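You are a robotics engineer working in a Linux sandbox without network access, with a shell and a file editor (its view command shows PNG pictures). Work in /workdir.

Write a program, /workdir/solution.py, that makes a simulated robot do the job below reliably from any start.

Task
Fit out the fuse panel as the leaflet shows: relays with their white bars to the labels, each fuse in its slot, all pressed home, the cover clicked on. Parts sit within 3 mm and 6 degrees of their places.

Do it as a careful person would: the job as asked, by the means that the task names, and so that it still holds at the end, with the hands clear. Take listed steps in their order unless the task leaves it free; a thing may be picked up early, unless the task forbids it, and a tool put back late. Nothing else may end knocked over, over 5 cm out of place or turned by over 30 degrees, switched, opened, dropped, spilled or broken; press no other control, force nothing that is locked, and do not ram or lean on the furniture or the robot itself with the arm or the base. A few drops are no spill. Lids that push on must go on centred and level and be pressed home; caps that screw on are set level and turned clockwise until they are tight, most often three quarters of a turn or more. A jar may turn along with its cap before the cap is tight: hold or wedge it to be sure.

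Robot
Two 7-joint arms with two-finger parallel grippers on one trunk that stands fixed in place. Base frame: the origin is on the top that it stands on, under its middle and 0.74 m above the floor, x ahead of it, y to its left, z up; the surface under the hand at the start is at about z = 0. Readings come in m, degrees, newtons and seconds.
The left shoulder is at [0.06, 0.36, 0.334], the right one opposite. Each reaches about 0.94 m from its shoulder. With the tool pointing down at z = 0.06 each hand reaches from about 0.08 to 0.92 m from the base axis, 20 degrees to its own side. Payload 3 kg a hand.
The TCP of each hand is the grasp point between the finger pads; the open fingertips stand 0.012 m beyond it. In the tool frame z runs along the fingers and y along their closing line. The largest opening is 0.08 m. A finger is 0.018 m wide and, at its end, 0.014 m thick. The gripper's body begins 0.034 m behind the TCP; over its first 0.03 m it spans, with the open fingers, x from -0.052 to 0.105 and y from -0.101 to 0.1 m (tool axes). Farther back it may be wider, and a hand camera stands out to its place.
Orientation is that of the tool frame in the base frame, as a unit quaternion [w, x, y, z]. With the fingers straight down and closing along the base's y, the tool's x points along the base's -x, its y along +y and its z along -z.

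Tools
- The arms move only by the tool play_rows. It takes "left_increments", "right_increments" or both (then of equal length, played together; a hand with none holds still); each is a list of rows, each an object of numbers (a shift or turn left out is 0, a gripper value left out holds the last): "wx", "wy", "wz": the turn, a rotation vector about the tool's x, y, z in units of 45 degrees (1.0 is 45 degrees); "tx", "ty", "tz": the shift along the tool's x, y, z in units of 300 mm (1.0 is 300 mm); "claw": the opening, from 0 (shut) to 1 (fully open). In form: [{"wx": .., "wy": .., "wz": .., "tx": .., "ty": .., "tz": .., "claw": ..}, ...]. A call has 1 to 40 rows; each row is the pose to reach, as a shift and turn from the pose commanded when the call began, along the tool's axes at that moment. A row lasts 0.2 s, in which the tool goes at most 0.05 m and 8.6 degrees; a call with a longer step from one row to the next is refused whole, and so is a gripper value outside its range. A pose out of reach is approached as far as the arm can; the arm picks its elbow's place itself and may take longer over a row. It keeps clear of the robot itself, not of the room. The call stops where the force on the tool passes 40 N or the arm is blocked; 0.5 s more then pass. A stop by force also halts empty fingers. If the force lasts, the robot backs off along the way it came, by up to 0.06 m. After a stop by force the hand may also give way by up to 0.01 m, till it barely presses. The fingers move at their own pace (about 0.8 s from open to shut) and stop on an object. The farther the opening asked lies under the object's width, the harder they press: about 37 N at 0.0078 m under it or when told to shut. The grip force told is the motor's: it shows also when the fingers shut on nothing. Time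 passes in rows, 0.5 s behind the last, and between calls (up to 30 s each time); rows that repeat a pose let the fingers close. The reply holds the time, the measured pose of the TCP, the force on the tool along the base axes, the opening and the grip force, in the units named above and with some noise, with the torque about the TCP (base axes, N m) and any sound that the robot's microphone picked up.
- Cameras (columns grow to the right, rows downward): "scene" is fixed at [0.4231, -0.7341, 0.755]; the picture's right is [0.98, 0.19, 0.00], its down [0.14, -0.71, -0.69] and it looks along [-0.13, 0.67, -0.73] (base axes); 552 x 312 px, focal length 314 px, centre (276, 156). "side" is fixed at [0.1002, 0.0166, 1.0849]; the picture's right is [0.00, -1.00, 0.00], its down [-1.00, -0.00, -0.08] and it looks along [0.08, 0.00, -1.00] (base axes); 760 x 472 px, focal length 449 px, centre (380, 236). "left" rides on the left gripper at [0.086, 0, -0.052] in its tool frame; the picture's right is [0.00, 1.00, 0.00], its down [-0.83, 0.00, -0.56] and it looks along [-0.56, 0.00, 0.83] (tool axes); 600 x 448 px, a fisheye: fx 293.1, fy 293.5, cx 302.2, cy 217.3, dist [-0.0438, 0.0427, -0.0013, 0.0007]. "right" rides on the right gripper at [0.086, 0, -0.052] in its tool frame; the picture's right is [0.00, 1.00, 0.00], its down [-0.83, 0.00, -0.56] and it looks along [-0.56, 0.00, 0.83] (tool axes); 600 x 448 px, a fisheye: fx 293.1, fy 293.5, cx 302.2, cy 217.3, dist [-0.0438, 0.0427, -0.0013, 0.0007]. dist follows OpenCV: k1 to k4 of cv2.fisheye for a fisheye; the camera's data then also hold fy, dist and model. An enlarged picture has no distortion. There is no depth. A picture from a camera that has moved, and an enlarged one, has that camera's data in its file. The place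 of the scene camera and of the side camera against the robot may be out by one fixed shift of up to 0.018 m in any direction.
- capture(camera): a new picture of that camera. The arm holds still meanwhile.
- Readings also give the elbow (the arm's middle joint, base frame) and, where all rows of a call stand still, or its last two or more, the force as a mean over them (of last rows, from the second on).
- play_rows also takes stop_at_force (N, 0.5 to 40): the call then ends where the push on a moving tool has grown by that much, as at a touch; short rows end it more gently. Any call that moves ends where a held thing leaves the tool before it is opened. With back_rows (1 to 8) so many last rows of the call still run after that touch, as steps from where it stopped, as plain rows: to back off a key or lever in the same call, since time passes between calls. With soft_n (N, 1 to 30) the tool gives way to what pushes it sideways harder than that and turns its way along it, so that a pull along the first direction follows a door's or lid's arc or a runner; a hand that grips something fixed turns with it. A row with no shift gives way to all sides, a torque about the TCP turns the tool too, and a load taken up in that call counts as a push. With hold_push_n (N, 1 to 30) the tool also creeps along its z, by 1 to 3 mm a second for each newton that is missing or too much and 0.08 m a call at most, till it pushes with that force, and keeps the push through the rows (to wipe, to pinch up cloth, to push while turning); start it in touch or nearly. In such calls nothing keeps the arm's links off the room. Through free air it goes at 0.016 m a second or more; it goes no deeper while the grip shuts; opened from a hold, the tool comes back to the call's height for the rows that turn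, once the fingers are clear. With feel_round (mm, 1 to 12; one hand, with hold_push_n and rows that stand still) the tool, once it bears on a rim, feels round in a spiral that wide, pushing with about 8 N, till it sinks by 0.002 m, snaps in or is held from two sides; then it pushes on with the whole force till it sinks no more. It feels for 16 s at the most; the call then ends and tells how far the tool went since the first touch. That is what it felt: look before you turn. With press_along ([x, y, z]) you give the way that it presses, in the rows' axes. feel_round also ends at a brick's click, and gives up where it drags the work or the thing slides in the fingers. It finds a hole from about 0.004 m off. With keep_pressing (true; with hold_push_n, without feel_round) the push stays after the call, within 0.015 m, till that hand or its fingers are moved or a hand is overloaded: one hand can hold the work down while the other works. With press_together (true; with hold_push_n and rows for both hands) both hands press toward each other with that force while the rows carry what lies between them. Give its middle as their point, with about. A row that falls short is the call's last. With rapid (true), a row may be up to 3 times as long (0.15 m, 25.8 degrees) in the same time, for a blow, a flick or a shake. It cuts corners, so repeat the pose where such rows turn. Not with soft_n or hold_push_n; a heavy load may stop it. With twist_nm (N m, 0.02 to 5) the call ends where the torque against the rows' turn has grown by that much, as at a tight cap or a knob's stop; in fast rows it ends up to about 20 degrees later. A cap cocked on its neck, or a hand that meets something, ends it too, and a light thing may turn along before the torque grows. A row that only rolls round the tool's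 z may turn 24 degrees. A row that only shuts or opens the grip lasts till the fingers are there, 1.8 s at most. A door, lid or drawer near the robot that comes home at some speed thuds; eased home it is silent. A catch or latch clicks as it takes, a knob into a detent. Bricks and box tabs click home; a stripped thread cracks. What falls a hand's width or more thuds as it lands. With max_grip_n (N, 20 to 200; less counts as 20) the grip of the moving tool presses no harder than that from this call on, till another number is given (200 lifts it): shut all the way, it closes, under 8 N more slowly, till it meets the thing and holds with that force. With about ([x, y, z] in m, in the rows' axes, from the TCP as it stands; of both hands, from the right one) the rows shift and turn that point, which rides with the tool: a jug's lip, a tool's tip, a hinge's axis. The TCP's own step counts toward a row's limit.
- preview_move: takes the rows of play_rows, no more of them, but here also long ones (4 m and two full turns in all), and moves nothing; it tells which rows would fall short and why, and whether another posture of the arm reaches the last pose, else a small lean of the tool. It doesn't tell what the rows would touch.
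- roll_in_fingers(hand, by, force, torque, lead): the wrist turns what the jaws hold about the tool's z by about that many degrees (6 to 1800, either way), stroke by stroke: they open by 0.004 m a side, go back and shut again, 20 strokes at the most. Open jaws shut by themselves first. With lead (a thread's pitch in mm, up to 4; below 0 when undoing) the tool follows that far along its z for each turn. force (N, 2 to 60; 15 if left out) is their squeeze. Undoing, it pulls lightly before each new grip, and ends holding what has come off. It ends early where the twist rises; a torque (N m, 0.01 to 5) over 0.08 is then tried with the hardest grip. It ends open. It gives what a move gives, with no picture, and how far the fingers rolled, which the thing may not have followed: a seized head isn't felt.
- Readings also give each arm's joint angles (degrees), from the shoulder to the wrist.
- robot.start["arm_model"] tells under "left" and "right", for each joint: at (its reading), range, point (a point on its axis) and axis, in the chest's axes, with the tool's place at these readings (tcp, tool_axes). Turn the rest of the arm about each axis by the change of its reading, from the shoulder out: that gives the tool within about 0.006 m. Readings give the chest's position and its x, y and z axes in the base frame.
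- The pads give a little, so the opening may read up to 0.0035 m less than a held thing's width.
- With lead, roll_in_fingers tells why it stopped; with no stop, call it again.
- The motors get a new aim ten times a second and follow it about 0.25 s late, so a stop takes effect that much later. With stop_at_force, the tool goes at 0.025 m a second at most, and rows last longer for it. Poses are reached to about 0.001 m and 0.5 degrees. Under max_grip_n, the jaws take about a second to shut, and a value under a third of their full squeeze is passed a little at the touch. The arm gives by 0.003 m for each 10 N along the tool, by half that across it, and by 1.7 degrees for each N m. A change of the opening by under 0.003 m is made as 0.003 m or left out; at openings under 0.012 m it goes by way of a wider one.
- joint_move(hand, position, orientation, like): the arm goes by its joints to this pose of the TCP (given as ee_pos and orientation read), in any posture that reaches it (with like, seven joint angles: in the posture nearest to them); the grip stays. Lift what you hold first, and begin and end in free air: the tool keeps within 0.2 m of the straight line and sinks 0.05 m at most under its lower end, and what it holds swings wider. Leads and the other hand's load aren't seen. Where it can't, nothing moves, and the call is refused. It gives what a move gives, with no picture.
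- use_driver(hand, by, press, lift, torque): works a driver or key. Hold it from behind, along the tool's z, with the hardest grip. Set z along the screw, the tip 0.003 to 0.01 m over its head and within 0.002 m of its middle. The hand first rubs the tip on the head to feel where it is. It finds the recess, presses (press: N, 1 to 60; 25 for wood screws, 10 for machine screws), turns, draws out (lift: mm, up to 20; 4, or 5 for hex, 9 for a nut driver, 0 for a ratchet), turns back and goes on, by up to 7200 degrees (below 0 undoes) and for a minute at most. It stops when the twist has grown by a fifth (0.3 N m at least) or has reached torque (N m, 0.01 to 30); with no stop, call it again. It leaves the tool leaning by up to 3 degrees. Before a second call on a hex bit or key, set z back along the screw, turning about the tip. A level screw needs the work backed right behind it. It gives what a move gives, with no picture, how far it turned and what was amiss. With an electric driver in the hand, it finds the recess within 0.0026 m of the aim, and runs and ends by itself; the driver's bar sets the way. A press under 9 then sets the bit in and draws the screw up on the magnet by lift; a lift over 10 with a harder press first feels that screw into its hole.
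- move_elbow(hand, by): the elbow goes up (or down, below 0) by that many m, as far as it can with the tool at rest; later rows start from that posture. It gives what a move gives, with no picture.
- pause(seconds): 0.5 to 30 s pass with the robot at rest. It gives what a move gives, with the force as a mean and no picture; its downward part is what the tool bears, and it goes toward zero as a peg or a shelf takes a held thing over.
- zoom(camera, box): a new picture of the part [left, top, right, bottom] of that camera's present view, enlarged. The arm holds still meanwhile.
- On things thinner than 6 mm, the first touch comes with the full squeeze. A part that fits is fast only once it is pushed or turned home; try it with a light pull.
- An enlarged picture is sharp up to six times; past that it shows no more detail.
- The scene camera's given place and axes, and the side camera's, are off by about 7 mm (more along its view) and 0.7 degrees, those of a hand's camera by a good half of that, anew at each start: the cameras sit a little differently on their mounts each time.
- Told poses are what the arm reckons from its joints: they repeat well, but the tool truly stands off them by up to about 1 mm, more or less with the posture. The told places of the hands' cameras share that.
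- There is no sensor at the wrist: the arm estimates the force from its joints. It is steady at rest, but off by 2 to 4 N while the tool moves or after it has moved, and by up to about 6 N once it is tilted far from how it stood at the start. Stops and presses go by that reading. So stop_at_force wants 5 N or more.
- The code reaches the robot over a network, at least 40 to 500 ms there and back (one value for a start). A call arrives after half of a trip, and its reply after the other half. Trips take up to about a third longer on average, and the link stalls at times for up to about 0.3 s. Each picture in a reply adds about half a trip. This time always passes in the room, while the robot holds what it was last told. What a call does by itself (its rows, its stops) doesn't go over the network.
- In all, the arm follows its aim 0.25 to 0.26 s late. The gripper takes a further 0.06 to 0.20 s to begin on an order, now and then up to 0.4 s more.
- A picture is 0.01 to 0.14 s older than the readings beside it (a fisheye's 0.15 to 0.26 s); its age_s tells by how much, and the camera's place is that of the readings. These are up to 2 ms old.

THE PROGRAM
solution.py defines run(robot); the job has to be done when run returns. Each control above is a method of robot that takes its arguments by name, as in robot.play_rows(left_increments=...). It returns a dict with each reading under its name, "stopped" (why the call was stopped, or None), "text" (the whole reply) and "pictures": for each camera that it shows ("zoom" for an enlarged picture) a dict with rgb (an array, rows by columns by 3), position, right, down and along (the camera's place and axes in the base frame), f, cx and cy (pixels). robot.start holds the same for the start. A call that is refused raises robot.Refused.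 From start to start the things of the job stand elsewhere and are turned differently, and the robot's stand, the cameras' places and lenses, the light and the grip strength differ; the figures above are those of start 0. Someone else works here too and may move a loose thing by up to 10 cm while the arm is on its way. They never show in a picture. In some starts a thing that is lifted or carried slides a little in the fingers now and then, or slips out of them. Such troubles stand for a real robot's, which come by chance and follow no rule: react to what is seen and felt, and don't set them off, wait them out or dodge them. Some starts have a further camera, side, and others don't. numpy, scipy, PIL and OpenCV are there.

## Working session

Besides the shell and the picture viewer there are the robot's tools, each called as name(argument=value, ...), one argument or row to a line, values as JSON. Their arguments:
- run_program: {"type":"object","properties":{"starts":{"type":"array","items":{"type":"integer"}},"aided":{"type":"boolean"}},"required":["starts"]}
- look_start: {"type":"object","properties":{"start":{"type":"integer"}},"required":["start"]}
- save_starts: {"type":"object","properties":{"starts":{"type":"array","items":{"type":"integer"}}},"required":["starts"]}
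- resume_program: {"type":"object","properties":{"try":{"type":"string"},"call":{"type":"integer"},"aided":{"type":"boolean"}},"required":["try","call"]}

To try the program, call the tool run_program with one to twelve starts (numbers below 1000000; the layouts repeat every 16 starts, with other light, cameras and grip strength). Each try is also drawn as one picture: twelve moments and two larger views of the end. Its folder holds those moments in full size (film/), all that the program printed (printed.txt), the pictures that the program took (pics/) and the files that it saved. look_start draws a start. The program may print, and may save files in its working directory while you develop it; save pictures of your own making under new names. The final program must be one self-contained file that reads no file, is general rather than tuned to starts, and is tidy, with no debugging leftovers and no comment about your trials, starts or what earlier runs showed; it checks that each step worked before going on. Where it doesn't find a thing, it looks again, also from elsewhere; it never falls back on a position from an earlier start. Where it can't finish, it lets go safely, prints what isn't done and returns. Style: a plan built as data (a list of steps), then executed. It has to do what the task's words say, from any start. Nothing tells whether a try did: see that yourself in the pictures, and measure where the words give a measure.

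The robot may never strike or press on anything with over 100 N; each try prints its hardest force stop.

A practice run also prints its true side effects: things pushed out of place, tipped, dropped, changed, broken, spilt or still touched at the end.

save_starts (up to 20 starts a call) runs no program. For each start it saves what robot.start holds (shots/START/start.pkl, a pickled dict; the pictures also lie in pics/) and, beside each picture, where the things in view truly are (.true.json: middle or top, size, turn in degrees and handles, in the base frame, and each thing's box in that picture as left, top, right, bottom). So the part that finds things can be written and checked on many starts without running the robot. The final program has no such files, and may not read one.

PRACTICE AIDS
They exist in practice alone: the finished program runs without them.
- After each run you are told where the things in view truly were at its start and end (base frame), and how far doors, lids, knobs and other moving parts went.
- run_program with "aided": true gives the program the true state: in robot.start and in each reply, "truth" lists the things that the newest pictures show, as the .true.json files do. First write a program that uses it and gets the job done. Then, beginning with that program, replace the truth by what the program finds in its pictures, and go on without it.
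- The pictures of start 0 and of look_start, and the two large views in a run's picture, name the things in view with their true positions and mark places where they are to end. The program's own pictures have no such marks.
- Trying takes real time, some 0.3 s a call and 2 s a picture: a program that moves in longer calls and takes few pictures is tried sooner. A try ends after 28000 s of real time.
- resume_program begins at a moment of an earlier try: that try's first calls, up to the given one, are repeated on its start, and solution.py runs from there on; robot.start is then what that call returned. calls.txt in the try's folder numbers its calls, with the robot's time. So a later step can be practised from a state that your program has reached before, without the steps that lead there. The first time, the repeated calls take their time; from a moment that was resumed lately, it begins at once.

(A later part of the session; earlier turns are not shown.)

```bash
cd /workdir && cat src/40_rig.py src/45_grasp.py
```

```text
# ---------------------------------------------------------------- moving and looking

class Rig:
    """The robot with what it was last told and read, and ways for its arms round the obstacles."""

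    def __init__(self, robot, obstacles):
        self.robot, self.obstacles = robot, obstacles
        self.read = dict(robot.start)
        chest = np.array(self.read["chest position"])
        self.arm = {h: Arm(robot.start["arm_model"][h], chest) for h in HANDS}
        self.lens = {h: robot.start["pictures"][h] for h in HANDS}
        self.aim = {h: self.pose(h) for h in HANDS}
        self.camera_fix = {h: np.eye(4) for h in HANDS}
        self.load = {h: np.zeros((0, 4)) for h in HANDS}
        self.random = np.random.default_rng(1)

    def call(self, name, **arguments):
        try:
            reply = getattr(self.robot, name)(**arguments)
        except self.robot.Refused as refusal:
            raise Trouble(f"{name} was refused: {refusal}") from None
        self.read.update(reply)
        return reply

    def pose(self, hand):
        T = shift(*self.read[hand + "_ee_pos"])
        T[:3, :3] = Rotation.from_quat(np.roll(self.read[hand + "_orientation"], -1)).as_matrix()
        return T

    def joints(self, hand):
        return np.radians(self.read[hand + "_joint angles"])

    def opening(self, hand):
        return self.read[hand + "_opening"]

    def force(self, hand):
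        return np.array(self.read[hand + "_ft_force"])

    def rows(self, hand, goal, step, opening=None, hold=0):
        way = untwist(inv(self.aim[hand]) @ goal)
        count = int(max(1, np.ceil(norm(way[:3]) / step), np.ceil(np.degrees(norm(way[3:])) / 7)))
        count = min(count, 40 - hold)
        units = way / ([0.3] * 3 + [np.pi / 4] * 3)
        claw = {} if opening is None else {"claw": float(opening / FULL_OPENING)}
        return [{**dict(zip(("tx", "ty", "tz", "wx", "wy", "wz"), (units * min(1, k / count)).tolist())), **claw}
                for k in range(1, count + hold + 1)]

    def can_slide(self, hand, goal):
        reply = self.call("preview_move", **{hand + "_increments": self.rows(hand, goal, 0.02)})
        return "every row is in reach" in reply["text"]

    def slide(self, hand, goal, step=0.03, opening=None, hold=0, **options):
        """Move the tool along a straight line."""
        start = self.aim[hand]
        reply = self.call("play_rows", **{hand + "_increments": self.rows(hand, goal, step, opening, hold)},
                          **options)
        self.aim[hand] = goal.copy()
        if reply["stopped"] and "on the row's line" in reply["text"]:
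            way = untwist(inv(start) @ goal)
            done = untwist(inv(start) @ self.pose(hand))[:3] @ way[:3] / max(way[:3] @ way[:3], 1e-12)
            self.aim[hand] = start @ twist(way * np.clip(done, 0, 1))
        elif reply["stopped"] or "short" in reply["text"]:
            self.aim[hand] = self.pose(hand)
        return reply

    def grip(self, hand, opening):
        self.slide(hand, self.aim[hand], opening=opening)
        return self.opening(hand)

    def balls(self, hand, q):
        """Balls round the arm, the hand and its load."""
        links, T = self.arm[hand].balls(q)
        reach = self.opening(hand) / 2 + 0.012
        tips = [(0, side * reach, z, 0.017) for side in (-1, 1) for z in (0.002, -0.022)]
        own = np.vstack([PALM_BALLS, tips, self.load[hand]])
        radii = np.broadcast_to(own[:, 3:], (len(q), len(own), 1))
        return np.concatenate([links, np.concatenate([apply(T, own[:, :3]), radii], 2)], 1), T

    def room(self, hand, q, with_other=True):
        """How far the arm keeps from the table, the things, itself and the other arm."""
        balls, _ = self.balls(hand, q)
        moving = balls[:, 6:]
        things = np.minimum(distance_to(self.obstacles(), moving[..., :3]), moving[..., 2]) - moving[..., 3]
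        room = np.minimum(things.min(1), ball_gap(balls[:, :5], balls[:, 10:]))
        other, _ = self.balls(OTHER[hand], self.joints(OTHER[hand])[None])
        return np.minimum(room, ball_gap(moving, other if with_other else other[:, :4]) - 0.01)

    def postures(self, hand, poses):
        """Postures for the first pose from which the tool can go on through the others.

        Gives (cost, postures along the poses), the cheapest first.
        """
        arm, now = self.arm[hand], self.joints(hand)
        q, good = arm.solve(poses[-1], np.vstack([now, arm.seeds]))
        path = [q[good]]
        for pose in poses[-2::-1]:
            if not len(path[0]):
                return []
            q, good = arm.solve(pose, path[0], 25)
            good &= np.abs(q - path[0]).max(1) < 1.2
            path = [p[good] for p in [q] + path]
        if not len(path[0]):
            return []
        cost, good = 0.15 * np.abs(path[0] - now).max(1), True
        for q in path:
            balls, _ = self.balls(hand, q)
            links = balls[:, 6:13]
            room = np.minimum((distance_to(self.obstacles(), links[..., :3]) - links[..., 3]).min(1),
                              ball_gap(balls[:, :5], balls[:, 10:]))
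            low = np.maximum(0, 0.5 - balls[:, 6, 2]) * 4 + np.maximum(0, 0.2 - balls[:, 10, 2]) * 10
            cost = cost + (arm.strain(q) + low + np.maximum(0, 1 - room / 0.04) ** 2) / len(path)
            good = good & (room > 0.003)
        return [(cost[k], np.array([q[k] for q in path])) for k in np.argsort(cost) if good[k]]

    def effort(self, hand, poses):
        """The cost of the best posture for these poses; infinite where the hand can't get to the first."""
        options = self.postures(hand, poses)
        if not options or self.room(hand, options[0][1][:1], with_other=False)[0] < 0.008:
            return np.inf
        return options[0][0]

    def way_is_free(self, hand, a, b, ends):
        """Whether the straight way from posture a to b is clear; `ends` are the rooms at a and at b."""
        share = np.linspace(0, 1, int(np.abs(b - a).max() / 0.07) + 5)
        q = a + np.outer(share, b - a)
        tcp = self.arm[hand].chain(q)[2][:, :3, 3]
        if (norm(tcp - tcp[0] - np.outer(share, tcp[-1] - tcp[0])).max() > 0.15
                or tcp[:, 2].min() < min(tcp[0, 2], tcp[-1, 2]) - 0.035):
            return False
        needed = np.minimum(0.025, np.minimum(ends[0] + 0.1 * norm(tcp - tcp[0]),
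                                              ends[1] + 0.1 * norm(tcp - tcp[-1])) - 0.003)
        return bool((self.room(hand, q) >= needed).all())

    def route(self, hand, goal):
        """Postures that lead to the goal posture, by way of up to two others."""
        start = self.joints(hand)
        arm = self.arm[hand]
        rooms = self.room(hand, np.array([start, goal]))
        if self.way_is_free(hand, start, goal, rooms):
            return [goal]
        vias = start + self.random.uniform(0, 1, (400, 1)) * (goal - start)
        vias = vias + self.random.normal(size=(400, 7)) * self.random.uniform(0.05, 0.45, (400, 1))
        vias = np.clip(vias, arm.low + 0.15, arm.high - 0.15)
        vias = vias[self.room(hand, vias) > 0.04]
        vias = vias[np.argsort(norm(vias - start) + norm(vias - goal))][:80]
        out, home = [], []
        for via in vias:
            out += [via] if self.way_is_free(hand, start, via, (rooms[0], 1)) else []
            home += [via] if self.way_is_free(hand, via, goal, (1, rooms[1])) else []
            if out and home and out[-1] is home[-1]:
                return [via, goal]
        for a, b in sorted(itertools.product(out, home), key=lambda pair: norm(pair[0] - pair[1]))[:60]:
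            if self.way_is_free(hand, a, b, (1, 1)):
                return [a, b, goal]
        return None

    def joint_move(self, hand, T, q):
        quaternion = np.roll(Rotation.from_matrix(T[:3, :3]).as_quat(), 1)
        reply = self.call("joint_move", hand=hand, position=T[:3, 3].tolist(), orientation=quaternion.tolist(),
                          like=np.degrees(q).tolist())
        self.aim[hand] = self.pose(hand) if reply["stopped"] else T.copy()
        return reply

    def travel(self, hand, poses, make_room=True):
        """Go to the first of the poses, in a posture that also suits the others."""
        options = self.postures(hand, poses)
        for attempt, (_, path) in enumerate(options[:12:2]):
            crowded = (self.room(hand, path) < np.minimum(0.03, self.room(hand, path, False))).any()
            if make_room and (crowded or attempt):
                self.park(OTHER[hand])
            way = self.route(hand, path[0])
            if way is None:
                continue
            stops = list(self.arm[hand].chain(np.array(way))[2][:-1]) + [poses[0]]
            try:
                if not any(self.joint_move(hand, T, q)["stopped"] for T, q in zip(stops, way)):
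                    return
            except Trouble:
                continue
            raise Trouble(f"the {hand} arm was stopped on its way")
        raise Trouble(f"no way for the {hand} arm")

    def park(self, hand):
        home = tool_down((0.33, 0.56 * SIDE[hand], 0.36), 135 * SIDE[hand])
        if norm(self.aim[hand][:3, 3] - home[:3, 3]) > 0.02:
            self.travel(hand, [home], make_room=False)

    def hand_boxes(self):
        return [b for h in HANDS for b in placed(self.pose(h), hand_boxes(self.opening(h)))]

    def camera(self, hand):
        return View(self.lens[hand], self.pose(hand) @ CAMERA_MOUNT @ self.camera_fix[hand])

    def look(self, hand, target=None, radius=None):
        """A picture from the hand's camera: all of it, or enlarged round a ball."""
        if target is None:
            data = self.call("capture", camera=hand)["pictures"][hand]
        else:
            whole = self.camera(hand)
            reach = whole.data["f"] * radius / norm(target - whole.eye)
            size = np.array(whole.rgb.shape[1::-1])
            middle = np.clip(whole.pixels(target), 10, size - 10)
            edges = np.r_[np.maximum(middle - reach, 0), np.minimum(middle + reach, size)]
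            data = self.call("zoom", camera=hand, box=np.round(edges).astype(int).tolist())["pictures"]["zoom"]
        told = shift(*data["position"])
        told[:3, :3] = Rotation.from_matrix(np.array([data["right"], data["down"], data["along"]]).T).as_matrix()
        view = View(data, told @ self.camera_fix[hand])
        view.hand, view.told, view.tool, view.hand_boxes = hand, told, self.pose(hand), self.hand_boxes()
        return view


def looking_at(target, yaw, tilt, distance):
    """The tool's pose that has the target in the middle of the picture."""
    camera = tool_down((0, 0, 0), yaw, tilt) @ CAMERA_MOUNT
    return tool_down(target - camera[:3, 2] * distance - camera[:3, 3], yaw, tilt)


# ---------------------------------------------------------------- ways to take a part

Grasp = namedtuple("Grasp", "cost tool opening width")
PASSING_OFFSET = 10.25 * MM
FLOOR_GAP = 1.5 * MM


def clearance(tools, opening, boxes):
    """How far the hand keeps from the boxes at each of the tool's poses."""
    place = tools[0, :3, 3]
    fingers = distance_to(near(boxes, place, 0.09), apply(tools, finger_points(opening))).min(1)
    middles = apply(tools, PALM_BALLS[:, :3])
    palm = (np.minimum(distance_to(near(boxes, place, 0.25), middles), middles[..., 2]) - PALM_BALLS[:, 3]).min(1)
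    return np.minimum(fingers, palm - 2 * MM)


def grasps(part, boxes, to_pass):
    """Grasps on a lying part that keep clear of the boxes, the best first.

    To be passed on, a part is taken across its width near the legs, with the camera on their side.
    """
    T, kind = part.pose, part.kind
    points = apply(T, kind.corners)
    floor, top = points[:, 2].min(), apply(T, corners(kind.body))[:, 2].max()
    up = np.abs(T[2, :3]).argmax()
    found = []
    for (closing, along), side in itertools.product(itertools.permutations({0, 1, 2} - {up}), (1, -1)):
        if to_pass and (along != 2 or side > 0 or kind is FUSE and closing != 0):
            continue
        offsets = [PASSING_OFFSET] if to_pass else np.array([0, -6, 6, -11, 11] if closing != 2 else [0, -3, 3]) * MM
        tilts = (0, -10) if to_pass else (0, 12, -12, 25, -25, 38, -38)
        heights = {max(floor + FLOOR_GAP, top - depth * MM) for depth in ((17,) if to_pass else (17, 8))}
        for skew in (0,) if to_pass else (0, 15, -15, 30, -30):
            yaw = heading(side * T[:3, along]) + skew
            frame = shift(*T[:2, 3]) @ turn("z", yaw)
            across = apply(inv(frame), points)[:, 1]
            width, middle = np.ptp(across), (across.max() + across.min()) / 2
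            ways = list(itertools.product(tilts, offsets, heights))
            tools = np.array([frame @ tool_down((offset, middle, height + FINGERTIP * np.cos(np.radians(tilt))
                                                 + PAD_HALF * np.sin(np.radians(abs(tilt)))), 0, tilt)
                              for tilt, offset, height in ways])
            effort = np.array([abs(tilt) / 40 + (0 if to_pass else abs(offset) / 0.02) + (height - min(heights)) / 0.03
                               for tilt, offset, height in ways]) + 0.5 * (closing == 2) + abs(skew) / 15
            for gaps in np.array([(5, 5), (3, 3), (1.5, 5), (5, 1.5), (1.5, 1.5)]) * MM:
                moved = tools @ shift(y=(gaps[0] - gaps[1]) / 2)
                room = clearance(moved, width + gaps.sum(), boxes)
                costs = effort + 3 * np.exp(-np.maximum(room, 0) / (1.5 * MM)) + 2 * np.exp(-gaps / MM).sum()
                found += [Grasp(costs[k], moved[k], width + gaps.sum(), width) for k in np.flatnonzero(room > 0.8 * MM)]
    return sorted(found, key=lambda grasp: grasp.cost)


def head_grasp(held, depth=13 * MM):
    """The receiver's tool in the frame of a part that the other hand holds at pose `held`."""
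    down = held[2, :2]
    yaw = 90 * round(heading(down) / 90)
    return tool_down((0, 0, depth), yaw)
```

```bash
cd /workdir && cat src/50_scene.py
```

```text
# ---------------------------------------------------------------- finding the things

FAR_SIDE = [box((0, 900), (-900, 900), (0, 130)), box((570, 900), (-900, 900), (0, 280))]
OVERVIEWS = [[(0.36, y) for y in (0.40, 0.13, -0.40, -0.13)],
             [(0.25, 0.27), (0.42, 0.0), (0.42, 0.45), (0.25, -0.27), (0.42, -0.5)],
             [(0.42, 0.27), (0.22, 0.1), (0.42, -0.27), (0.22, -0.1)]]
OUTLOOKS = [(180, 34), (180, 12), (90, 15), (-90, 15), (0, 20), (135, 25), (-135, 25), (45, 20), (-45, 20)]


class Scene:
    """What is known of the things on the table, and the looking that keeps it up to date."""

    def __init__(self, robot):
        self.rig = Rig(robot, self.boxes)
        self.panel = self.holder = self.cover = None
        self.panel_by = {}
        self.surroundings, self.clutter = FAR_SIDE, []
        self.loose, self.seated = [], []
        self.overviews_taken = 0

    def boxes(self, without=None):
        boxes = ROBOT_POST + ARM_FEET + self.surroundings + self.clutter
        for T, own in ((self.panel, PANEL_BOXES), (self.holder, HOLDER.boxes), (self.cover, COVER_BOXES)):
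            boxes = boxes + (placed(T, own) if T is not None and own is not without else [])
        return boxes + [b for part in self.loose + self.seated if part is not without for b in part.boxes()]

    def blockers(self, view, without=None):
        return grown(view.hand_boxes, 1.5 * MM) + grown(self.boxes(without), -0.5 * MM)

    def overviews(self):
        """Whole pictures from above, each time from other places."""
        views = []
        for x, y in OVERVIEWS[self.overviews_taken % len(OVERVIEWS)]:
            hand = "left" if y >= 0 else "right"
            self.rig.park(OTHER[hand])
            try:
                self.rig.travel(hand, [looking_at(np.array([x, y, 0]), 180, 34, 0.43)])
            except Trouble as trouble:
                print("No overview from here:", trouble)
                continue
            views.append(self.rig.look(hand))
        self.overviews_taken += 1
        if not views:
            raise Trouble("no overview could be taken")
        return views

    def sees(self, hand, target, radius):
        """Whether the hand's camera has a steep and open view of the place."""
        camera = self.rig.camera(hand)
        way = camera.eye - target
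        if not 0.15 < norm(way) < 0.55 or way[2] < 0.82 * norm(way):
            return False
        around = target + grid(0.7 * radius, 0.7 * radius)
        other = self.rig.balls(OTHER[hand], self.rig.joints(OTHER[hand])[None])[0][0]
        blockers = self.rig.hand_boxes() + [(shift(*ball[:3]), np.full(3, ball[3])) for ball in other[4:13]]
        return camera.shows(camera.pixels(around), 12).all() and not hidden(blockers, camera.eye, around).any()

    def close_ups(self, target, radius, distance=0.36):
        """Enlarged pictures of a place, one after another, from ever other sides."""
        hands = sorted(HANDS, key=lambda hand: -SIDE[hand] * target[1])
        for hand in hands:
            if self.sees(hand, target, radius):
                yield self.rig.look(hand, target, radius)
                break
        for yaw, tilt in OUTLOOKS:
            pose = looking_at(target, yaw, tilt, distance)
            for hand in hands:
                if norm(self.rig.camera(hand).eye - (pose @ CAMERA_MOUNT)[:3, 3]) < 0.08:
                    break
                if self.rig.effort(hand, [pose]) < 1.3:
                    try:
                        self.rig.travel(hand, [pose])
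                    except Trouble:
                        continue
                    yield self.rig.look(hand, target, radius)
                    break

    def find_the_panel(self, views):
        guesses = [raised(T, PANEL_TOP) @ turn("z", yaw) for T in grey_rectangles(views) for yaw in (0, 180)]
        light = mosaic(views, PANEL_TOP)[..., 0]

        def label_contrast(T):
            lines = apply(T, [[(x, y, 0) for y in np.linspace(-0.08, 0.08, 30)] for x in (-0.046, -0.02)])
            values = sample(light, (lines[..., 1::-1] - CHART[0, 0, ::-1]) / CELL)
            return np.median(values[0] - values[1])

        for T in sorted(guesses, key=label_contrast, reverse=True)[:2]:
            for view in itertools.islice(self.close_ups(T[:3, 3], 0.13), 2):
                share, pose = find_panel(view, T, 18 * MM, view.hand_boxes)
                if share > 0.8:
                    return pose
        raise Trouble("the panel was not found")

    def calibrate(self, panel):
        """Look at the panel from all round with each hand, and work out how the cameras sit."""
        seen = []
        for hand in HANDS:
            self.rig.park(OTHER[hand])
            for yaws in ((180, 150, -150), (90, 120), (0, 45), (-90, -120)):
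                poses = (looking_at(panel[:3, 3], yaw * SIDE[hand], tilt, 0.25) for yaw in yaws for tilt in (5, 30))
                pose = next((pose for pose in poses if self.rig.effort(hand, [pose]) < 1.3), None)
                if pose is None:
                    continue
                try:
                    self.rig.travel(hand, [pose])
                except Trouble:
                    continue
                view = self.rig.look(hand, panel[:3, 3], 0.115)
                share, found = find_panel(view, panel, 20 * MM, view.hand_boxes)
                if share > 0.8:
                    seen.append((hand, view.told, inv(view.camera) @ found))
            if sum(h == hand for h, _, _ in seen) < 2:
                raise Trouble(f"the {hand} camera has too few views of the panel")

        def unpack(v):
            level = shift(v[0], v[1], PANEL_TOP) @ turn("z", np.degrees(v[2]))
            return level, dict(zip(HANDS, v[3:15].reshape(2, 6))), dict(zip(HANDS, v[15:].reshape(2, 3)))

        def misses(v):
            level, fixes, offsets = unpack(v)
            views = [untwist(inv(shift(*offsets[h]) @ level) @ told @ twist(fixes[h]) @ found) for h, told, found in seen]
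            return np.r_[np.ravel(views / np.repeat([0.5 * MM, 0.003], 3)),
                         v[3:15] / np.tile(np.repeat([5 * MM, 0.008], 3), 2), v[15:] / (0.7 * MM)]

        guess = np.r_[panel[:2, 3], np.radians(heading(panel[:3, 0])), np.zeros(18)]
        self.panel, fixes, offsets = unpack(least_squares(misses, guess, loss="soft_l1", x_scale=MM).x)
        for hand in HANDS:
            self.rig.camera_fix[hand] = twist(fixes[hand])
            self.panel_by[hand] = shift(*offsets[hand]) @ self.panel

    def find_flat(self, shape, guesses, yaws, needed):
        """The level pose of the holder or the cover, near one of the guesses."""
        for T in guesses:
            for view in itertools.islice(self.close_ups(T[:3, 3], 0.14), 3):
                poses = [T @ turn("z", yaw + more) for yaw in yaws for more in np.arange(-6, 6.1, 1.5)]
                share, pose = match(view, shape, poses, grid(16 * MM, 2 * MM),
                                    [5 * MM, 5 * MM, MM, 0.2, 0.2, 3], view.hand_boxes)
                if share > needed:
                    return shift(*pose[:2, 3], T[2, 3]) @ turn("z", heading(pose[:3, 0]))
        return None

    def find_the_cover(self, views):
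        guesses = [raised(T, COVER_TOP) for T in grey_rectangles(views) if norm(T[:2, 3] - self.panel[:2, 3]) > 0.06]
        self.cover = self.find_flat(COVER, guesses, (0,), 0.5)
        if self.cover is None:
            raise Trouble("the cover was not found")

    def survey(self):
        """Find the panel, calibrate the cameras on it, and find the other large things."""
        views = self.overviews()
        if self.panel is None:
            self.calibrate(self.find_the_panel(views))
            for view in views:
                view.camera = view.told @ self.rig.camera_fix[view.hand]
        self.holder = self.find_flat(HOLDER, wooden_rectangles(views), (0, 90, 180, 270), 0.6)
        if self.holder is None:
            raise Trouble("the holder was not found")
        self.find_the_cover(views)
        self.surroundings = leaflet_boxes(views) + tray_boxes(views)
        return views

    def level_at(self, place):
        """The height of what a part would lie on at this place."""
        tops = [(self.holder, HOLDER.boxes[0]), (self.panel, PANEL_BOXES[0]), (self.cover, COVER_BOXES[0])]
        return max([T[2, 3] for T, top in tops if T is not None
                    and distance_to(placed(T, [top]), np.r_[place[:2], T[2, 3]]) < MM], default=0.0)

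    def identify(self, view, place, kinds, reach):
        """The part that lies within reach of this place, if one is seen."""
        level, fits = self.level_at(place), []
        blockers = near(self.blockers(view), np.r_[place[:2], level], 0.06) + view.hand_boxes
        for rests in (slice(0, 1), slice(1, None)):
            for kind in kinds:
                poses = [kind.resting(place, level, turn("z", yaw) @ rest)
                         for rest in kind.rests[rests] for yaw in range(0, 360, 6)]
                fits.append((*match(view, kind.shape, poses, grid(reach, MM), None, blockers), kind))
            share, pose, kind = max(fits, key=lambda fit: fit[0])
            if share > 0.68:
                break
        DEBUG("identify", view, [(round(f[0], 2), f[2].name) for f in fits], kind, pose, blockers)
        return Part(kind, pose, colour_of(view, kind, pose, blockers)) if share > 0.55 else None

    def examine(self, place, kinds):
        """Look closely at a place, from other sides too while the colour isn't clear; list what lies there."""
        for k, view in enumerate(itertools.islice(self.close_ups(np.r_[place[:2], 0.01], 0.048), 4)):
            part = self.identify(view, place, kinds, 17 * MM)
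            if part is None and (k or not hidden(self.boxes(), view.eye, np.r_[place[:2], 0.008] + grid(0.02, 0.02)).any()):
                return
            if part is not None and part.colour is not None:
                if all(norm(part.pose[:3, 3] - other.pose[:3, 3]) > 12 * MM for other in self.loose + self.seated):
                    self.loose.append(part)
                return

    def missing(self, wanted):
        have = Counter((part.kind, part.colour) for part in self.loose + self.seated)
        return list(Counter(wanted) - have)

    def find_parts(self, views, wanted):
        """Examine the odd spots of the overviews until all wanted parts are listed."""
        self.clutter = []
        places, self.clutter = odd_spots(oddness(views, self.boxes()))
        count = len(wanted) - len(self.loose) - len(self.seated)
        likely = sorted(places[:count], key=lambda place: place[1])
        for place in [*likely, *places[count:count + 12]]:
            kinds = [kind for kind in (FUSE, RELAY) if any(kind is k for k, _ in self.missing(wanted))]
            if kinds and all(distance_to(part.boxes(), np.r_[place, part.pose[2, 3]]) > 8 * MM for part in self.loose):
                self.examine(place, kinds)
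```

```bash
cd /workdir && cat src/60_job.py; cat dev/dbg.py dev/build.py
```

```text
# ---------------------------------------------------------------- doing the job

RELAY_COLOURS = ("grey", "grey", "brown")
FUSE_COLOURS = ("blue", "green", "yellow", "red", "orange", "yellow", "blue", "green")
FITTINGS = ([(RELAY, colour, slot) for colour, slot in zip(RELAY_COLOURS, RELAY_SLOTS)]
            + [(FUSE, colour, slot) for colour, slot in zip(FUSE_COLOURS, FUSE_SLOTS)])
WANTED = [(kind, colour) for kind, colour, _ in FITTINGS]
HOLDER_SPOTS = [(x * MM, y * MM, 0) for y in (0, 56, -56) for x in (12, -55)]
HOVER = 0.095
TOUCH = 7
GIVE = 0.3 * MM
Hold = namedtuple("Hold", "hand part pose by_head")


class Job:
    """The steps of the job. Each may be called again after it has raised Trouble."""

    def __init__(self, robot):
        self.scene = Scene(robot)
        self.rig = self.scene.rig
        self.hold = None
        self.meeting = None

    # ---- looking round

    def draw_back(self):
        for hand in HANDS:
            x, _, z = self.rig.aim[hand][:3, 3]
            self.rig.slide(hand, raised(self.rig.aim[hand], max(0.36 - z, 0)), 0.045)
            self.rig.slide(hand, shift(min(0.42 - x, 0)) @ self.rig.aim[hand], 0.045)

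    def survey(self):
        self.scene.find_parts(self.scene.survey(), WANTED)

    def find_all_parts(self):
        if self.scene.missing(WANTED):
            self.scene.find_parts(self.scene.overviews(), WANTED)
        for kind, colour in self.scene.missing(WANTED):
            raise Trouble(f"a {colour} {kind.name} was not found")

    # ---- holding

    def take_hold(self, hold):
        self.hold = hold
        for hand in HANDS:
            self.rig.load[hand] = np.zeros((0, 4))
        if hold is not None:
            self.rig.load[hold.hand] = np.array([[*apply(hold.pose, [0, 0, -5 * MM]), 0.025]])

    def check_hold(self):
        hand, part = self.hold.hand, self.hold.part
        if self.rig.opening(hand) < 1.6 * part.kind.half.min():
            self.take_hold(None)
            raise Trouble(f"the {part.colour} {part.kind.name} has left the {hand} hand")

    def carry(self, poses, **options):
        self.rig.travel(self.hold.hand, poses, **options)
        self.check_hold()

    def in_hand(self):
        """Measure how the part sits between the fingers."""
        hand, part, pose, _ = self.hold
        tool = self.rig.pose(hand)
        view = self.rig.look(hand, apply(tool @ pose, [0, 0, -6 * MM]), 0.03)
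        hinge = np.abs(pose[1, :3]) > 0.7
        spread = np.r_[np.where(hinge, MM, 3 * MM), np.where(hinge, 6, 1)]
        for reach, angle in ((3 * MM, 6), (9 * MM, 42)):
            poses = [tool @ shift(*pose[:3, 3]) @ turn("y", pitch) @ rotation_of(pose)
                     for pitch in np.arange(-angle, angle + 1, 3)]
            share, found = match(view, part.kind.shape, poses, grid(reach, 0.5 * MM, tool[:3, 0], tool[:3, 2]),
                                 spread, grown(view.hand_boxes, 0.5 * MM))
            DEBUG("in_hand", view, (round(share, 2), untwist(inv(pose) @ inv(tool) @ found)), part.kind, found,
                  grown(view.hand_boxes, 0.5 * MM))
            if share > 0.5:
                self.take_hold(self.hold._replace(pose=inv(tool) @ found))
                return self.hold.pose
        raise Trouble(f"the {part.kind.name} can't be made out in the {hand} hand")

    # ---- picking up and laying down

    def seats(self, kind, slot, held):
        """The tool's poses that have a part, held at `held`, home in its slot."""
        return [self.scene.panel @ slot @ shift(z=kind.half[2]) @ way @ inv(held) for way in kind.turns]

    def best_seat(self, hand, kind, slot, held):
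        """The cost and index of the easiest of those poses; the camera should look over empty slots."""
        costs = []
        for tool in self.seats(kind, slot, held):
            behind = apply(tool, [23 * MM, 0, 13 * MM])
            taken = any(norm(part.pose[:3, 3] - behind) < 10 * MM for part in self.scene.seated)
            costs.append(self.rig.effort(hand, [raised(tool, 0.075), tool]) + 0.4 * taken)
        return min(costs), int(np.argmin(costs))

    def way_to_pass(self, part, slot):
        """The cost, hand and grasp for taking a part straight to the other hand."""
        ways = []
        for grasp in grasps(part, self.scene.boxes(part), True)[:1]:
            held = inv(head_grasp(inv(grasp.tool) @ part.pose))
            for hand in HANDS:
                cost = grasp.cost + self.rig.effort(hand, [raised(grasp.tool, HOVER), grasp.tool])
                if grasp.cost < 1.2 and cost < 3:
                    ways.append((cost + self.best_seat(OTHER[hand], part.kind, slot, held)[0], hand, grasp))
        return min((way for way in ways if way[0] < 3.5), key=lambda way: way[0], default=None)

    def way_to_lift(self, part):
        """The cost, hand and grasp for taking a part up anyhow."""
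        ways, tried = [], []
        for grasp in grasps(part, self.scene.boxes(part), False):
            if len(tried) > 14 or any(grasp.cost > way[0] for way in ways):
                break
            if not any(np.allclose(grasp.tool[:3, :3], other, atol=0.01) for other in tried):
                tried.append(grasp.tool[:3, :3])
                ways += [(grasp.cost + self.rig.effort(hand, [raised(grasp.tool, HOVER), grasp.tool]), hand, grasp)
                         for hand in HANDS]
        return min((way for way in ways if way[0] < 8), key=lambda way: way[0], default=None)

    def pick(self, part, hand, grasp):
        rig, scene = self.rig, self.scene
        rig.travel(hand, [raised(grasp.tool, HOVER), grasp.tool])
        rig.grip(hand, grasp.opening)
        view = rig.look(hand, apply(part.pose, [0, 0, -5 * MM]), 0.036)
        blockers = scene.blockers(view, part)
        share, pose = match(view, part.kind.shape, [part.pose @ inv(rotation_of(part.pose)) @ turn("z", yaw)
                                                    @ rotation_of(part.pose) for yaw in range(-9, 10, 3)],
                            grid(6 * MM, 0.6 * MM), None, blockers)
        DEBUG("hover", view, (round(share, 2), untwist(inv(part.pose) @ pose)), part.kind, pose, blockers)
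        if share < 0.45 or colour_of(view, part.kind, pose, blockers) not in (None, part.colour):
            scene.loose.remove(part)
            scene.examine(part.pose[:2, 3], [part.kind])
            raise Trouble(f"the {part.colour} {part.kind.name} isn't where it was")
        yaw = heading((pose @ inv(part.pose))[:3, 0])
        moved = shift(*pose[:2, 3]) @ turn("z", yaw) @ shift(*-part.pose[:2, 3])
        part.pose, tool = moved @ part.pose, moved @ grasp.tool
        rig.slide(hand, raised(tool, 0.062), 0.02)
        rig.slide(hand, tool, 0.005, hold=1, stop_at_force=TOUCH)
        if rig.pose(hand)[2, 3] > tool[2, 3] + 2.5 * MM:
            rig.slide(hand, raised(tool, HOVER))
            part.doubt += MM
            raise Trouble(f"the fingers met something beside the {part.colour} {part.kind.name}")
        scene.loose.remove(part)
        rig.grip(hand, 0)
        held = inv(rig.pose(hand)) @ part.pose
        self.take_hold(Hold(hand, part, shift(y=-(inv(tool) @ part.pose)[1, 3] * 0) @ held, False))
        DEBUG("picked", None, (hand, rig.opening(hand), grasp.width))
        rig.slide(hand, raised(tool, HOVER), 0.015)
        self.check_hold()

    def lay_down(self):
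        """Lay what is held on the holder, on its side."""
        rig, scene = self.rig, self.scene
        hand, part, held, _ = self.hold
        kind = part.kind

        def flatness(tilt):
            up = np.abs((tool_down((0, 0, 0), 0, tilt) @ held)[2, :3])
            return up[1] if kind is FUSE else up[:2].max()

        lean = tool_down((0, 0, 0), 0, max(range(-45, 46), key=flatness))
        legs = heading(-(lean @ held)[:3, 2])
        for spot, yaw in itertools.product(apply(scene.holder, HOLDER_SPOTS), (90 * SIDE[hand], -90 * SIDE[hand], 180)):
            if any(norm(other.pose[:2, 3] - spot[:2]) < 0.052 for other in scene.loose):
                continue
            pose = kind.resting(spot, HOLDER_TOP + 0.3 * MM, turn("z", yaw - legs) @ lean @ rotation_of(held))
            tool = pose @ inv(held)
            tool = raised(tool, max(0, HOLDER_TOP + MM - apply(tool, finger_points(0.03))[:, 2].min()))
            opening = rig.opening(hand) + 10 * MM
            others = [b for b in scene.boxes(HOLDER.boxes)]
            if clearance(tool[None], opening, others)[0] > 3 * MM and rig.effort(hand, [raised(tool, HOVER), tool]) < 2:
                break
        else:
            raise Trouble("there is no room on the holder")
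        self.carry([raised(tool, HOVER), tool])
        rig.slide(hand, raised(tool, 0.018), 0.02)
        self.check_hold()
        rig.slide(hand, tool, 0.003, hold=1, stop_at_force=TOUCH)
        rig.grip(hand, opening)
        self.take_hold(None)
        rig.slide(hand, raised(tool, HOVER), 0.02)
        part = scene.identify(rig.look(hand, spot, 0.045), spot, [kind], 14 * MM)
        if part is None:
            raise Trouble(f"the {kind.name} isn't seen on the holder")
        scene.loose.append(Part(kind, part.pose, part.colour or self.colour_held))

    def move_to_holder(self, part):
        way = self.way_to_lift(part)
        if way is None:
            raise Trouble(f"the {part.colour} {part.kind.name} can't be taken")
        DEBUG("restage", None, (part.colour, part.kind.name, way[1], round(way[0], 2), round(way[2].cost, 2)))
        self.pick(part, *way[1:])
        self.colour_held = part.colour
        self.lay_down()

    def clear_the_panels_edge(self):
        """Move the parts that the filled panel would be in the way of."""
        full = [b for kind, _, slot in FITTINGS for b in placed(self.scene.panel @ slot @ shift(z=kind.half[2]), [kind.body])]
        for part in list(self.scene.loose):
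            boxes = self.scene.boxes(part)
            if near(full, part.pose[:3, 3], 0.12) and not any(g.cost < 1.2 for g in grasps(part, boxes + full, True)):
                now, later = (min([g.cost for g in grasps(part, b, False)], default=9) for b in (boxes, boxes + full))
                if later > max(now + 0.3, 1.2):
                    self.move_to_holder(part)

    # ---- passing from hand to hand

    def meeting_place(self):
        """Where the hands meet: over the holder if they can, else near it."""
        if self.meeting is None:
            x, y = self.scene.holder[:2, 3]
            places = [np.array([px, py, 0.15]) for px in (x + 0.02, x + 0.07) for py in (y, y - 0.06, y + 0.06, y / 2, 0)]
            self.meeting = min(places, key=lambda place: 2 * norm(place[:2] - [x, y]) + sum(
                self.rig.effort(hand, [pose @ shift(z=-0.08), pose])
                for hand in HANDS for pose in [tool_down(place, 90 * SIDE[hand], -45)]))
        return self.meeting

    def pass_over(self):
        """The other hand takes the part by its head."""
        rig = self.rig
        giver, part, held, _ = self.hold
        taker, kind = OTHER[giver], part.kind
        wanted = tool_down(self.meeting_place(), 90 * SIDE[taker], -45)
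        offer = wanted @ inv(head_grasp(held)) @ inv(held)
        self.carry([offer @ shift(z=-0.09), offer])
        rig.slide(giver, offer)
        self.check_hold()
        held = self.in_hand()
        fingers = apply(inv(held), finger_points(rig.opening(giver)))
        across = np.abs(fingers @ head_grasp(held)[:3, 0])
        depth = max(fingers[across < 13 * MM, 2].max() + 2.3 * MM, -2 * MM) + FINGERTIP
        if depth - FINGERTIP > kind.half[2] - 6 * MM:
            self.colour_held = part.colour
            self.lay_down()
            raise Trouble(f"too little of the {kind.name} stood out of the fingers")
        grasp = head_grasp(held, depth)
        pose = rig.pose(giver) @ held
        rig.grip(taker, 2 * kind.half[0] + 13 * MM)
        rig.travel(taker, [pose @ grasp @ shift(z=-0.07), pose @ grasp], make_room=False)
        rig.slide(taker, pose @ grasp @ shift(z=-0.03), 0.02, hold=1)
        view = rig.look(taker, apply(pose, [0, 0, -3 * MM]), 0.032)
        rolls = [turn("z", yaw) for yaw in ((0,) if kind is FUSE else (0, 90, 180, 270))]
        right, down, along = view.camera[:3, :3].T
        fits = [(*match(view, kind.shape, [shift(*along * d * MM) @ pose @ roll for d in (-2, 0, 2)],
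                        grid(5 * MM, 0.5 * MM, right, down), [2 * MM] * 3 + [1.5] * 3,
                        grown(view.hand_boxes, MM)), roll) for roll in rolls]
        share, found, roll = max(fits, key=lambda fit: fit[0])
        DEBUG("taker", view, ([round(f[0], 2) for f in fits], untwist(inv(pose @ roll) @ found), depth), kind, found,
              grown(view.hand_boxes, MM))
        self.check_hold()
        if share < 0.45:
            rig.slide(taker, pose @ grasp @ shift(z=-0.07))
            raise Trouble(f"the {taker} hand can't make out the {kind.name}")
        grasp = inv(roll) @ grasp
        rig.slide(taker, found @ grasp, 0.005, hold=1, stop_at_force=TOUCH)
        if norm(rig.pose(taker)[:3, 3] - (found @ grasp)[:3, 3]) > 2.5 * MM:
            rig.slide(taker, found @ grasp @ shift(z=-0.07))
            raise Trouble(f"the {taker} hand was stopped short of the {kind.name}")
        width = rig.grip(taker, 0)
        DEBUG("took", None, (width, rig.force(taker), rig.force(giver)))
        if abs(width - 2 * kind.half[0]) > 3 * MM:
            rig.grip(taker, 2 * kind.half[0] + 13 * MM)
            rig.slide(taker, found @ grasp @ shift(z=-0.07))
            raise Trouble(f"the {taker} hand missed the {kind.name}")
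        rig.grip(giver, width + 13 * MM)
        self.take_hold(Hold(taker, part, inv(grasp), True))
        rig.slide(giver, rig.aim[giver] @ shift(z=-0.1), 0.02)
        self.check_hold()

    # ---- pressing home

    def settle(self, hand, goal):
        """Go to a pose, and make up for what the arm falls short of it."""
        self.rig.slide(hand, goal, 0.006, hold=2)
        off = goal[:3, 3] - self.rig.pose(hand)[:3, 3]
        DEBUG("settle", None, off)
        if norm(off[:2]) > 0.25 * MM:
            self.rig.slide(hand, shift(*off) @ goal, hold=2)
        return self.rig.aim[hand] @ inv(goal)

    def push(self, hand, home, force):
        """Push down as hard as `force` once the tool is at `home`, then ease off; tells whether it clicked."""
        reply = self.rig.slide(hand, raised(home, -force * GIVE), 0.0025, hold=3)
        DEBUG("push", None, (self.rig.force(hand), self.rig.pose(hand)[2, 3] - home[2, 3], reply["text"][-200:]))
        self.rig.slide(hand, raised(home, self.rig.pose(hand)[2, 3] - home[2, 3]), 0.004)
        return any(sound in reply["text"] for sound in ("snap", "click"))

    def insert(self, slot):
        """Put the part that is held by its head into its slot, and let go."""
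        rig, scene = self.rig, self.scene
        hand, part, held, _ = self.hold
        kind = part.kind
        cost, way = self.best_seat(hand, kind, slot, held)
        tool = self.seats(kind, slot, held)[way]
        self.carry([raised(tool, 0.075), tool])
        tips = [0, 0, -kind.half[2] - kind.leg_length]
        for nudge in np.array([(0, 0, 0), (0, 0, 0), (0, 1, 0), (0, -1, 0), (1, 0, 0), (-1, 0, 0)]) * 0.8 * MM:
            rig.slide(hand, raised(tool, kind.leg_length + 0.024), 0.015, hold=1)
            self.check_hold()
            held = self.in_hand()
            view = rig.look(hand, (scene.panel @ slot)[:3, 3], 0.062)
            blockers = grown(view.hand_boxes + placed(view.tool @ held, kind.shape.boxes)
                             + [b for other in scene.seated + scene.loose for b in other.boxes()[:1]], 1.5 * MM)
            share, panel = find_panel(view, scene.panel_by[hand], 3.5 * MM, blockers)
            DEBUG("panel", view, (round(share, 2), untwist(inv(scene.panel_by[hand] @ slot) @ panel @ slot)), PANEL, panel, blockers)
            if share < 0.6:
                raise Trouble("the slot can't be made out")
            tool = self.seats(kind, slot, held)[way]
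            tool = shift(*(apply(panel @ slot, nudge - [0, 0, kind.leg_length]) - apply(tool @ held, tips))) @ tool
            tool = self.settle(hand, raised(tool, kind.leg_length + 3 * MM)) @ tool
            self.check_hold()
            rig.slide(hand, raised(tool, kind.leg_length - 5 * MM), 0.002, hold=1, stop_at_force=TOUCH)
            depth = tool[2, 3] + kind.leg_length - rig.pose(hand)[2, 3]
            DEBUG("entry", None, (depth, rig.force(hand), rig.read["stopped"]))
            if depth > 3 * MM:
                break
        else:
            rig.slide(hand, raised(tool, 0.075))
            raise Trouble(f"the {part.colour} {kind.name} doesn't enter its slot")
        clicked = self.push(hand, tool, 31)
        rig.grip(hand, rig.opening(hand) + 8 * MM)
        self.take_hold(None)
        part.pose = scene.panel @ slot @ shift(z=kind.half[2])
        scene.seated.append(part)
        rig.slide(hand, raised(tool, 0.04), 0.01)
        DEBUG("seated", None, clicked)
        rig.slide(hand, raised(tool, 0.075))

    def fit(self, kind, colour, slot):
        while self.hold is None:
            self.find_all_parts()
            parts = [part for part in self.scene.loose if part.kind is kind and part.colour == colour]
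            ways = [(*way, part) for part in parts for way in [self.way_to_pass(part, slot)] if way]
            if ways:
                cost, hand, grasp, part = min(ways, key=lambda way: way[0])
                DEBUG("direct", None, (colour, kind.name, hand, round(cost, 2), round(grasp.cost, 2)))
                self.pick(part, hand, grasp)
            else:
                self.move_to_holder(parts[0])
        if not self.hold.by_head:
            self.pass_over()
        self.insert(slot)

    def close(self):
        pass

    def clear_hands(self):
        for hand in HANDS:
            self.rig.park(hand)


Step = namedtuple("Step", "name action arguments")
PLAN = ([Step("draw the hands back", Job.draw_back, ()), Step("find the large things", Job.survey, ()),
         Step("find the parts", Job.find_all_parts, ()), Step("clear the panel's edge", Job.clear_the_panels_edge, ())]
        + [Step(f"fit the {colour} {kind.name}", Job.fit, (kind, colour, slot)) for kind, colour, slot in FITTINGS]
        + [Step("put the cover on", Job.close, ()), Step("clear the hands", Job.clear_hands, ())])
ATTEMPTS = 3


def run(robot):
    job = Job(robot)
    for k, step in enumerate(PLAN):
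        DEBUG("step", None, step.name, job)
        for _ in range(ATTEMPTS):
            try:
                step.action(job, *step.arguments)
                break
            except Trouble as trouble:
                print(f"{step.name}: {trouble}")
        else:
            print("Not done:", "; ".join(left.name for left in PLAN[k:]))
            return
    print("The panel is fitted out and closed.")


import pickle as _pickle, time as _time, traceback as _tb
_LOG=[]; _JOB=[None]; _T0=_time.time(); _RAW=[]
def _fmt(x):
    if isinstance(x,np.ndarray):
        if x.shape==(6,): return '['+' '.join('%.2f'%v for v in x*np.repeat([1000,57.3],3))+']'
        if x.ndim==1: return '['+' '.join('%.2f'%v for v in (x*1000 if np.abs(x).max()<0.03 else x))+']'
    if isinstance(x,(tuple,list)): return '('+', '.join(_fmt(v) for v in x)+')'
    if isinstance(x,(float,np.floating)): return '%.4g'%x
    return str(x)
def DEBUG(tag,view,info,thing=None,pose=None,blockers=()):
    if tag=='step': _JOB[0]=thing
    t=_JOB[0].rig.read.get('t',0) if _JOB[0] else 0
    print('%6.1f'%t,'#%d'%len(_LOG) if view is not None else '',tag,_fmt(info),flush=True)
    if view is not None:
        shape=getattr(thing,'shape',thing); im=view.rgb.copy()
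        if shape is not None:
            for p in shape.outline(view,pose,blockers)[1]: cv2.circle(im,(int(round(p[0]*16)),int(round(p[1]*16))),20,(0,255,0),-1,cv2.LINE_AA,4)
        cv2.imwrite('d%03d_%s.jpg'%(len(_LOG),tag),im[...,::-1])
        data={k:v for k,v in view.data.items() if k!='rgb'}
        _LOG.append(dict(tag=tag,data=data,png=cv2.imencode('.png',view.rgb)[1],camera=view.camera,tool=view.tool,hand=view.hand,hand_boxes=view.hand_boxes,kind=getattr(thing,'name',None),pose=pose,blockers=list(blockers),info=_fmt(info)))
_run=run
def run(robot):
    try: _run(robot)
    except Exception: _tb.print_exc(file=__import__('sys').stdout)
    finally:
        _pickle.dump(_LOG,open('log.pkl','wb')); print('real',round(_time.time()-_T0))
import glob,sys
def source(upto='99'): return ''.join(open(f).read() for f in sorted(glob.glob('/workdir/src/*.py')) if f.split('/')[-1][:2]<=upto)
if __name__=='__main__':
    open('/workdir/dev/sol.py','w').write(source())
    if len(sys.argv)>1: open('/workdir/solution.py','w').write(source()+('' if sys.argv[1]=='final' else '\n'+open(sys.argv[1]).read()))
```

```bash
cd /workdir && ls runs/011_start3/pics | head -40; cat runs/011_start3/calls.txt | head -30; cat dev/sheet.py; cat dev/data.py | head -60
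```

```text
000_left.json
000_left.png
000_right.json
000_right.png
000_scene.json
000_scene.png
000_side.json
000_side.png
008_left.json
008_left.png
011_left.json
011_left.png
015_right.json
015_right.png
017_right.json
017_right.png
020_zoom.json
020_zoom.png
021_zoom.json
021_zoom.png
025_left.json
025_left.png
028_left.json
028_left.png
030_left.json
030_left.png
034_right.json
034_right.png
036_right.json
036_right.png
037_zoom.json
037_zoom.png
040_zoom.json
040_zoom.png
041_zoom.json
041_zoom.png
043_zoom.json
043_zoom.png
048_left.json
048_left.png
1 1.0 s play_rows
2 3.2 s play_rows
3 4.2 s play_rows
4 5.2 s play_rows
5 7.6 s joint_move
6 9.5 s joint_move
7 9.6 s capture
8 12.0 s joint_move
9 12.1 s capture
10 15.1 s joint_move
11 17.3 s joint_move
12 17.4 s capture
13 19.0 s joint_move
14 19.1 s capture
15 23.9 s joint_move
16 24.0 s zoom
17 25.1 s zoom
18 29.0 s joint_move
19 31.4 s joint_move
20 31.6 s capture
21 34.0 s joint_move
22 34.1 s capture
23 37.1 s joint_move
24 37.2 s capture
25 39.4 s joint_move
26 41.8 s joint_move
27 41.9 s capture
28 43.7 s joint_move
29 43.8 s capture
30 47.8 s zoom
import sys,pickle,cv2,numpy as np
def sheet(ims,out,cols=4,size=450,labels=None):
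    t=[]
    for k,i in enumerate(ims):
        s=size/max(i.shape[:2]); i=cv2.resize(i,None,fx=s,fy=s,interpolation=cv2.INTER_AREA if s<1 else cv2.INTER_CUBIC)
        if i.ndim==2: i=np.dstack([i]*3)
        c=np.zeros((size,size,3),np.uint8); c[:i.shape[0],:i.shape[1]]=i[:size,:size]
        if labels: cv2.putText(c,str(labels[k]),(3,14),0,0.5,(255,255,0),1)
        t.append(c)
    while len(t)%cols: t.append(np.zeros_like(t[0]))
    cv2.imwrite(out,np.vstack([np.hstack(t[i:i+cols]) for i in range(0,len(t),cols)])[...,::-1])
if __name__=='__main__':
    L=pickle.load(open(sys.argv[1],'rb')); idx=eval(sys.argv[2]) if len(sys.argv)>2 else range(len(L))
    sheet([L[i]['rgb'] for i in idx],'/workdir/v/a.png',int(sys.argv[3]) if len(sys.argv)>3 else 4,int(sys.argv[4]) if len(sys.argv)>4 else 450,[f"{i} {L[i].get('tag','')}" for i in idx])
import sys,glob,pickle; sys.path.insert(0,'/workdir/dev')
import numpy as np, cv2
import sol as S
from sheet import sheet
RUNS=sorted(glob.glob('/workdir/runs/00[89]_start*')+glob.glob('/workdir/runs/010_start*'),key=lambda r:int(r.split('start')[-1])%16)
def view(l,fix=None):
    v=S.View(l['data'],l['told'] if fix is None else l['told']@fix[l['hand']])
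    for k in('hand','told','tool','opening','tag'): setattr(v,k,l.get(k))
    v.truth=l.get('truth'); v.hand_boxes=S.placed(v.tool,S.grown(S.hand_boxes(v.opening),0.003)); return v
def load(i,fix=None):
    D=pickle.load(open(RUNS[i]+'/log.pkl','rb')); return [view(l,fix) for l in D['log']],D['truth']
def draw(v,shape,T,blockers=(),col=(0,255,0),up=1,im=None):
    if im is None: im=cv2.resize(v.rgb,None,fx=up,fy=up,interpolation=cv2.INTER_CUBIC)
    for p in shape.outline(v,T,blockers)[1]:
        q=((p+0.5)*up-0.5)*16; cv2.circle(im,(int(round(q[0])),int(round(q[1]))),20,col,-1,cv2.LINE_AA,4)
    return im
def holder_of(T):
    return np.array([t for t in T if 'holder' in t['name']][0]['centre'])
def edge_offsets(v,shape,T,blockers=(),reach=0.0008):
    """model point, normal px, offset px, strength"""
    pts,px,n,sg=shape.outline(v,T,blockers); sc=v.scale(T[:3,3]); dx,dy=v.slopes(round(max(1.3,0.14e-3*sc),1)); w=reach*sc
    o=np.arange(-np.ceil(w),np.ceil(w)+.01,0.1); line=px[:,None]+n[:,None]*o[:,None]
    a=S.sample(dx,line)*n[:,None,:1]+S.sample(dy,line)*n[:,None,1:]
    st=np.where(sg[:,None]!=0,-sg[:,None]*a.sum(-1)/3**.5,S.norm(a)); W=np.maximum(st-0.6*st.max(1,keepdims=True),0)+1e-12
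    off=(W*o).sum(1)/W.sum(1)
    J=np.array([((v.pixels(S.apply(T,pts+e*1e-3))-px)*n).sum(1) for e in np.eye(3)]).T
    return pts,J,off,st.max(1),sg
```

```bash
cd /workdir && sed -i 's/for T in grey_rectangles(views) for yaw in (0, 180)\]/for T in grey_rectangles(views) for yaw in (90, -90)]/' src/50_scene.py && python3 dev/build.py dev/dbg.py
```

```text
(no output)
```

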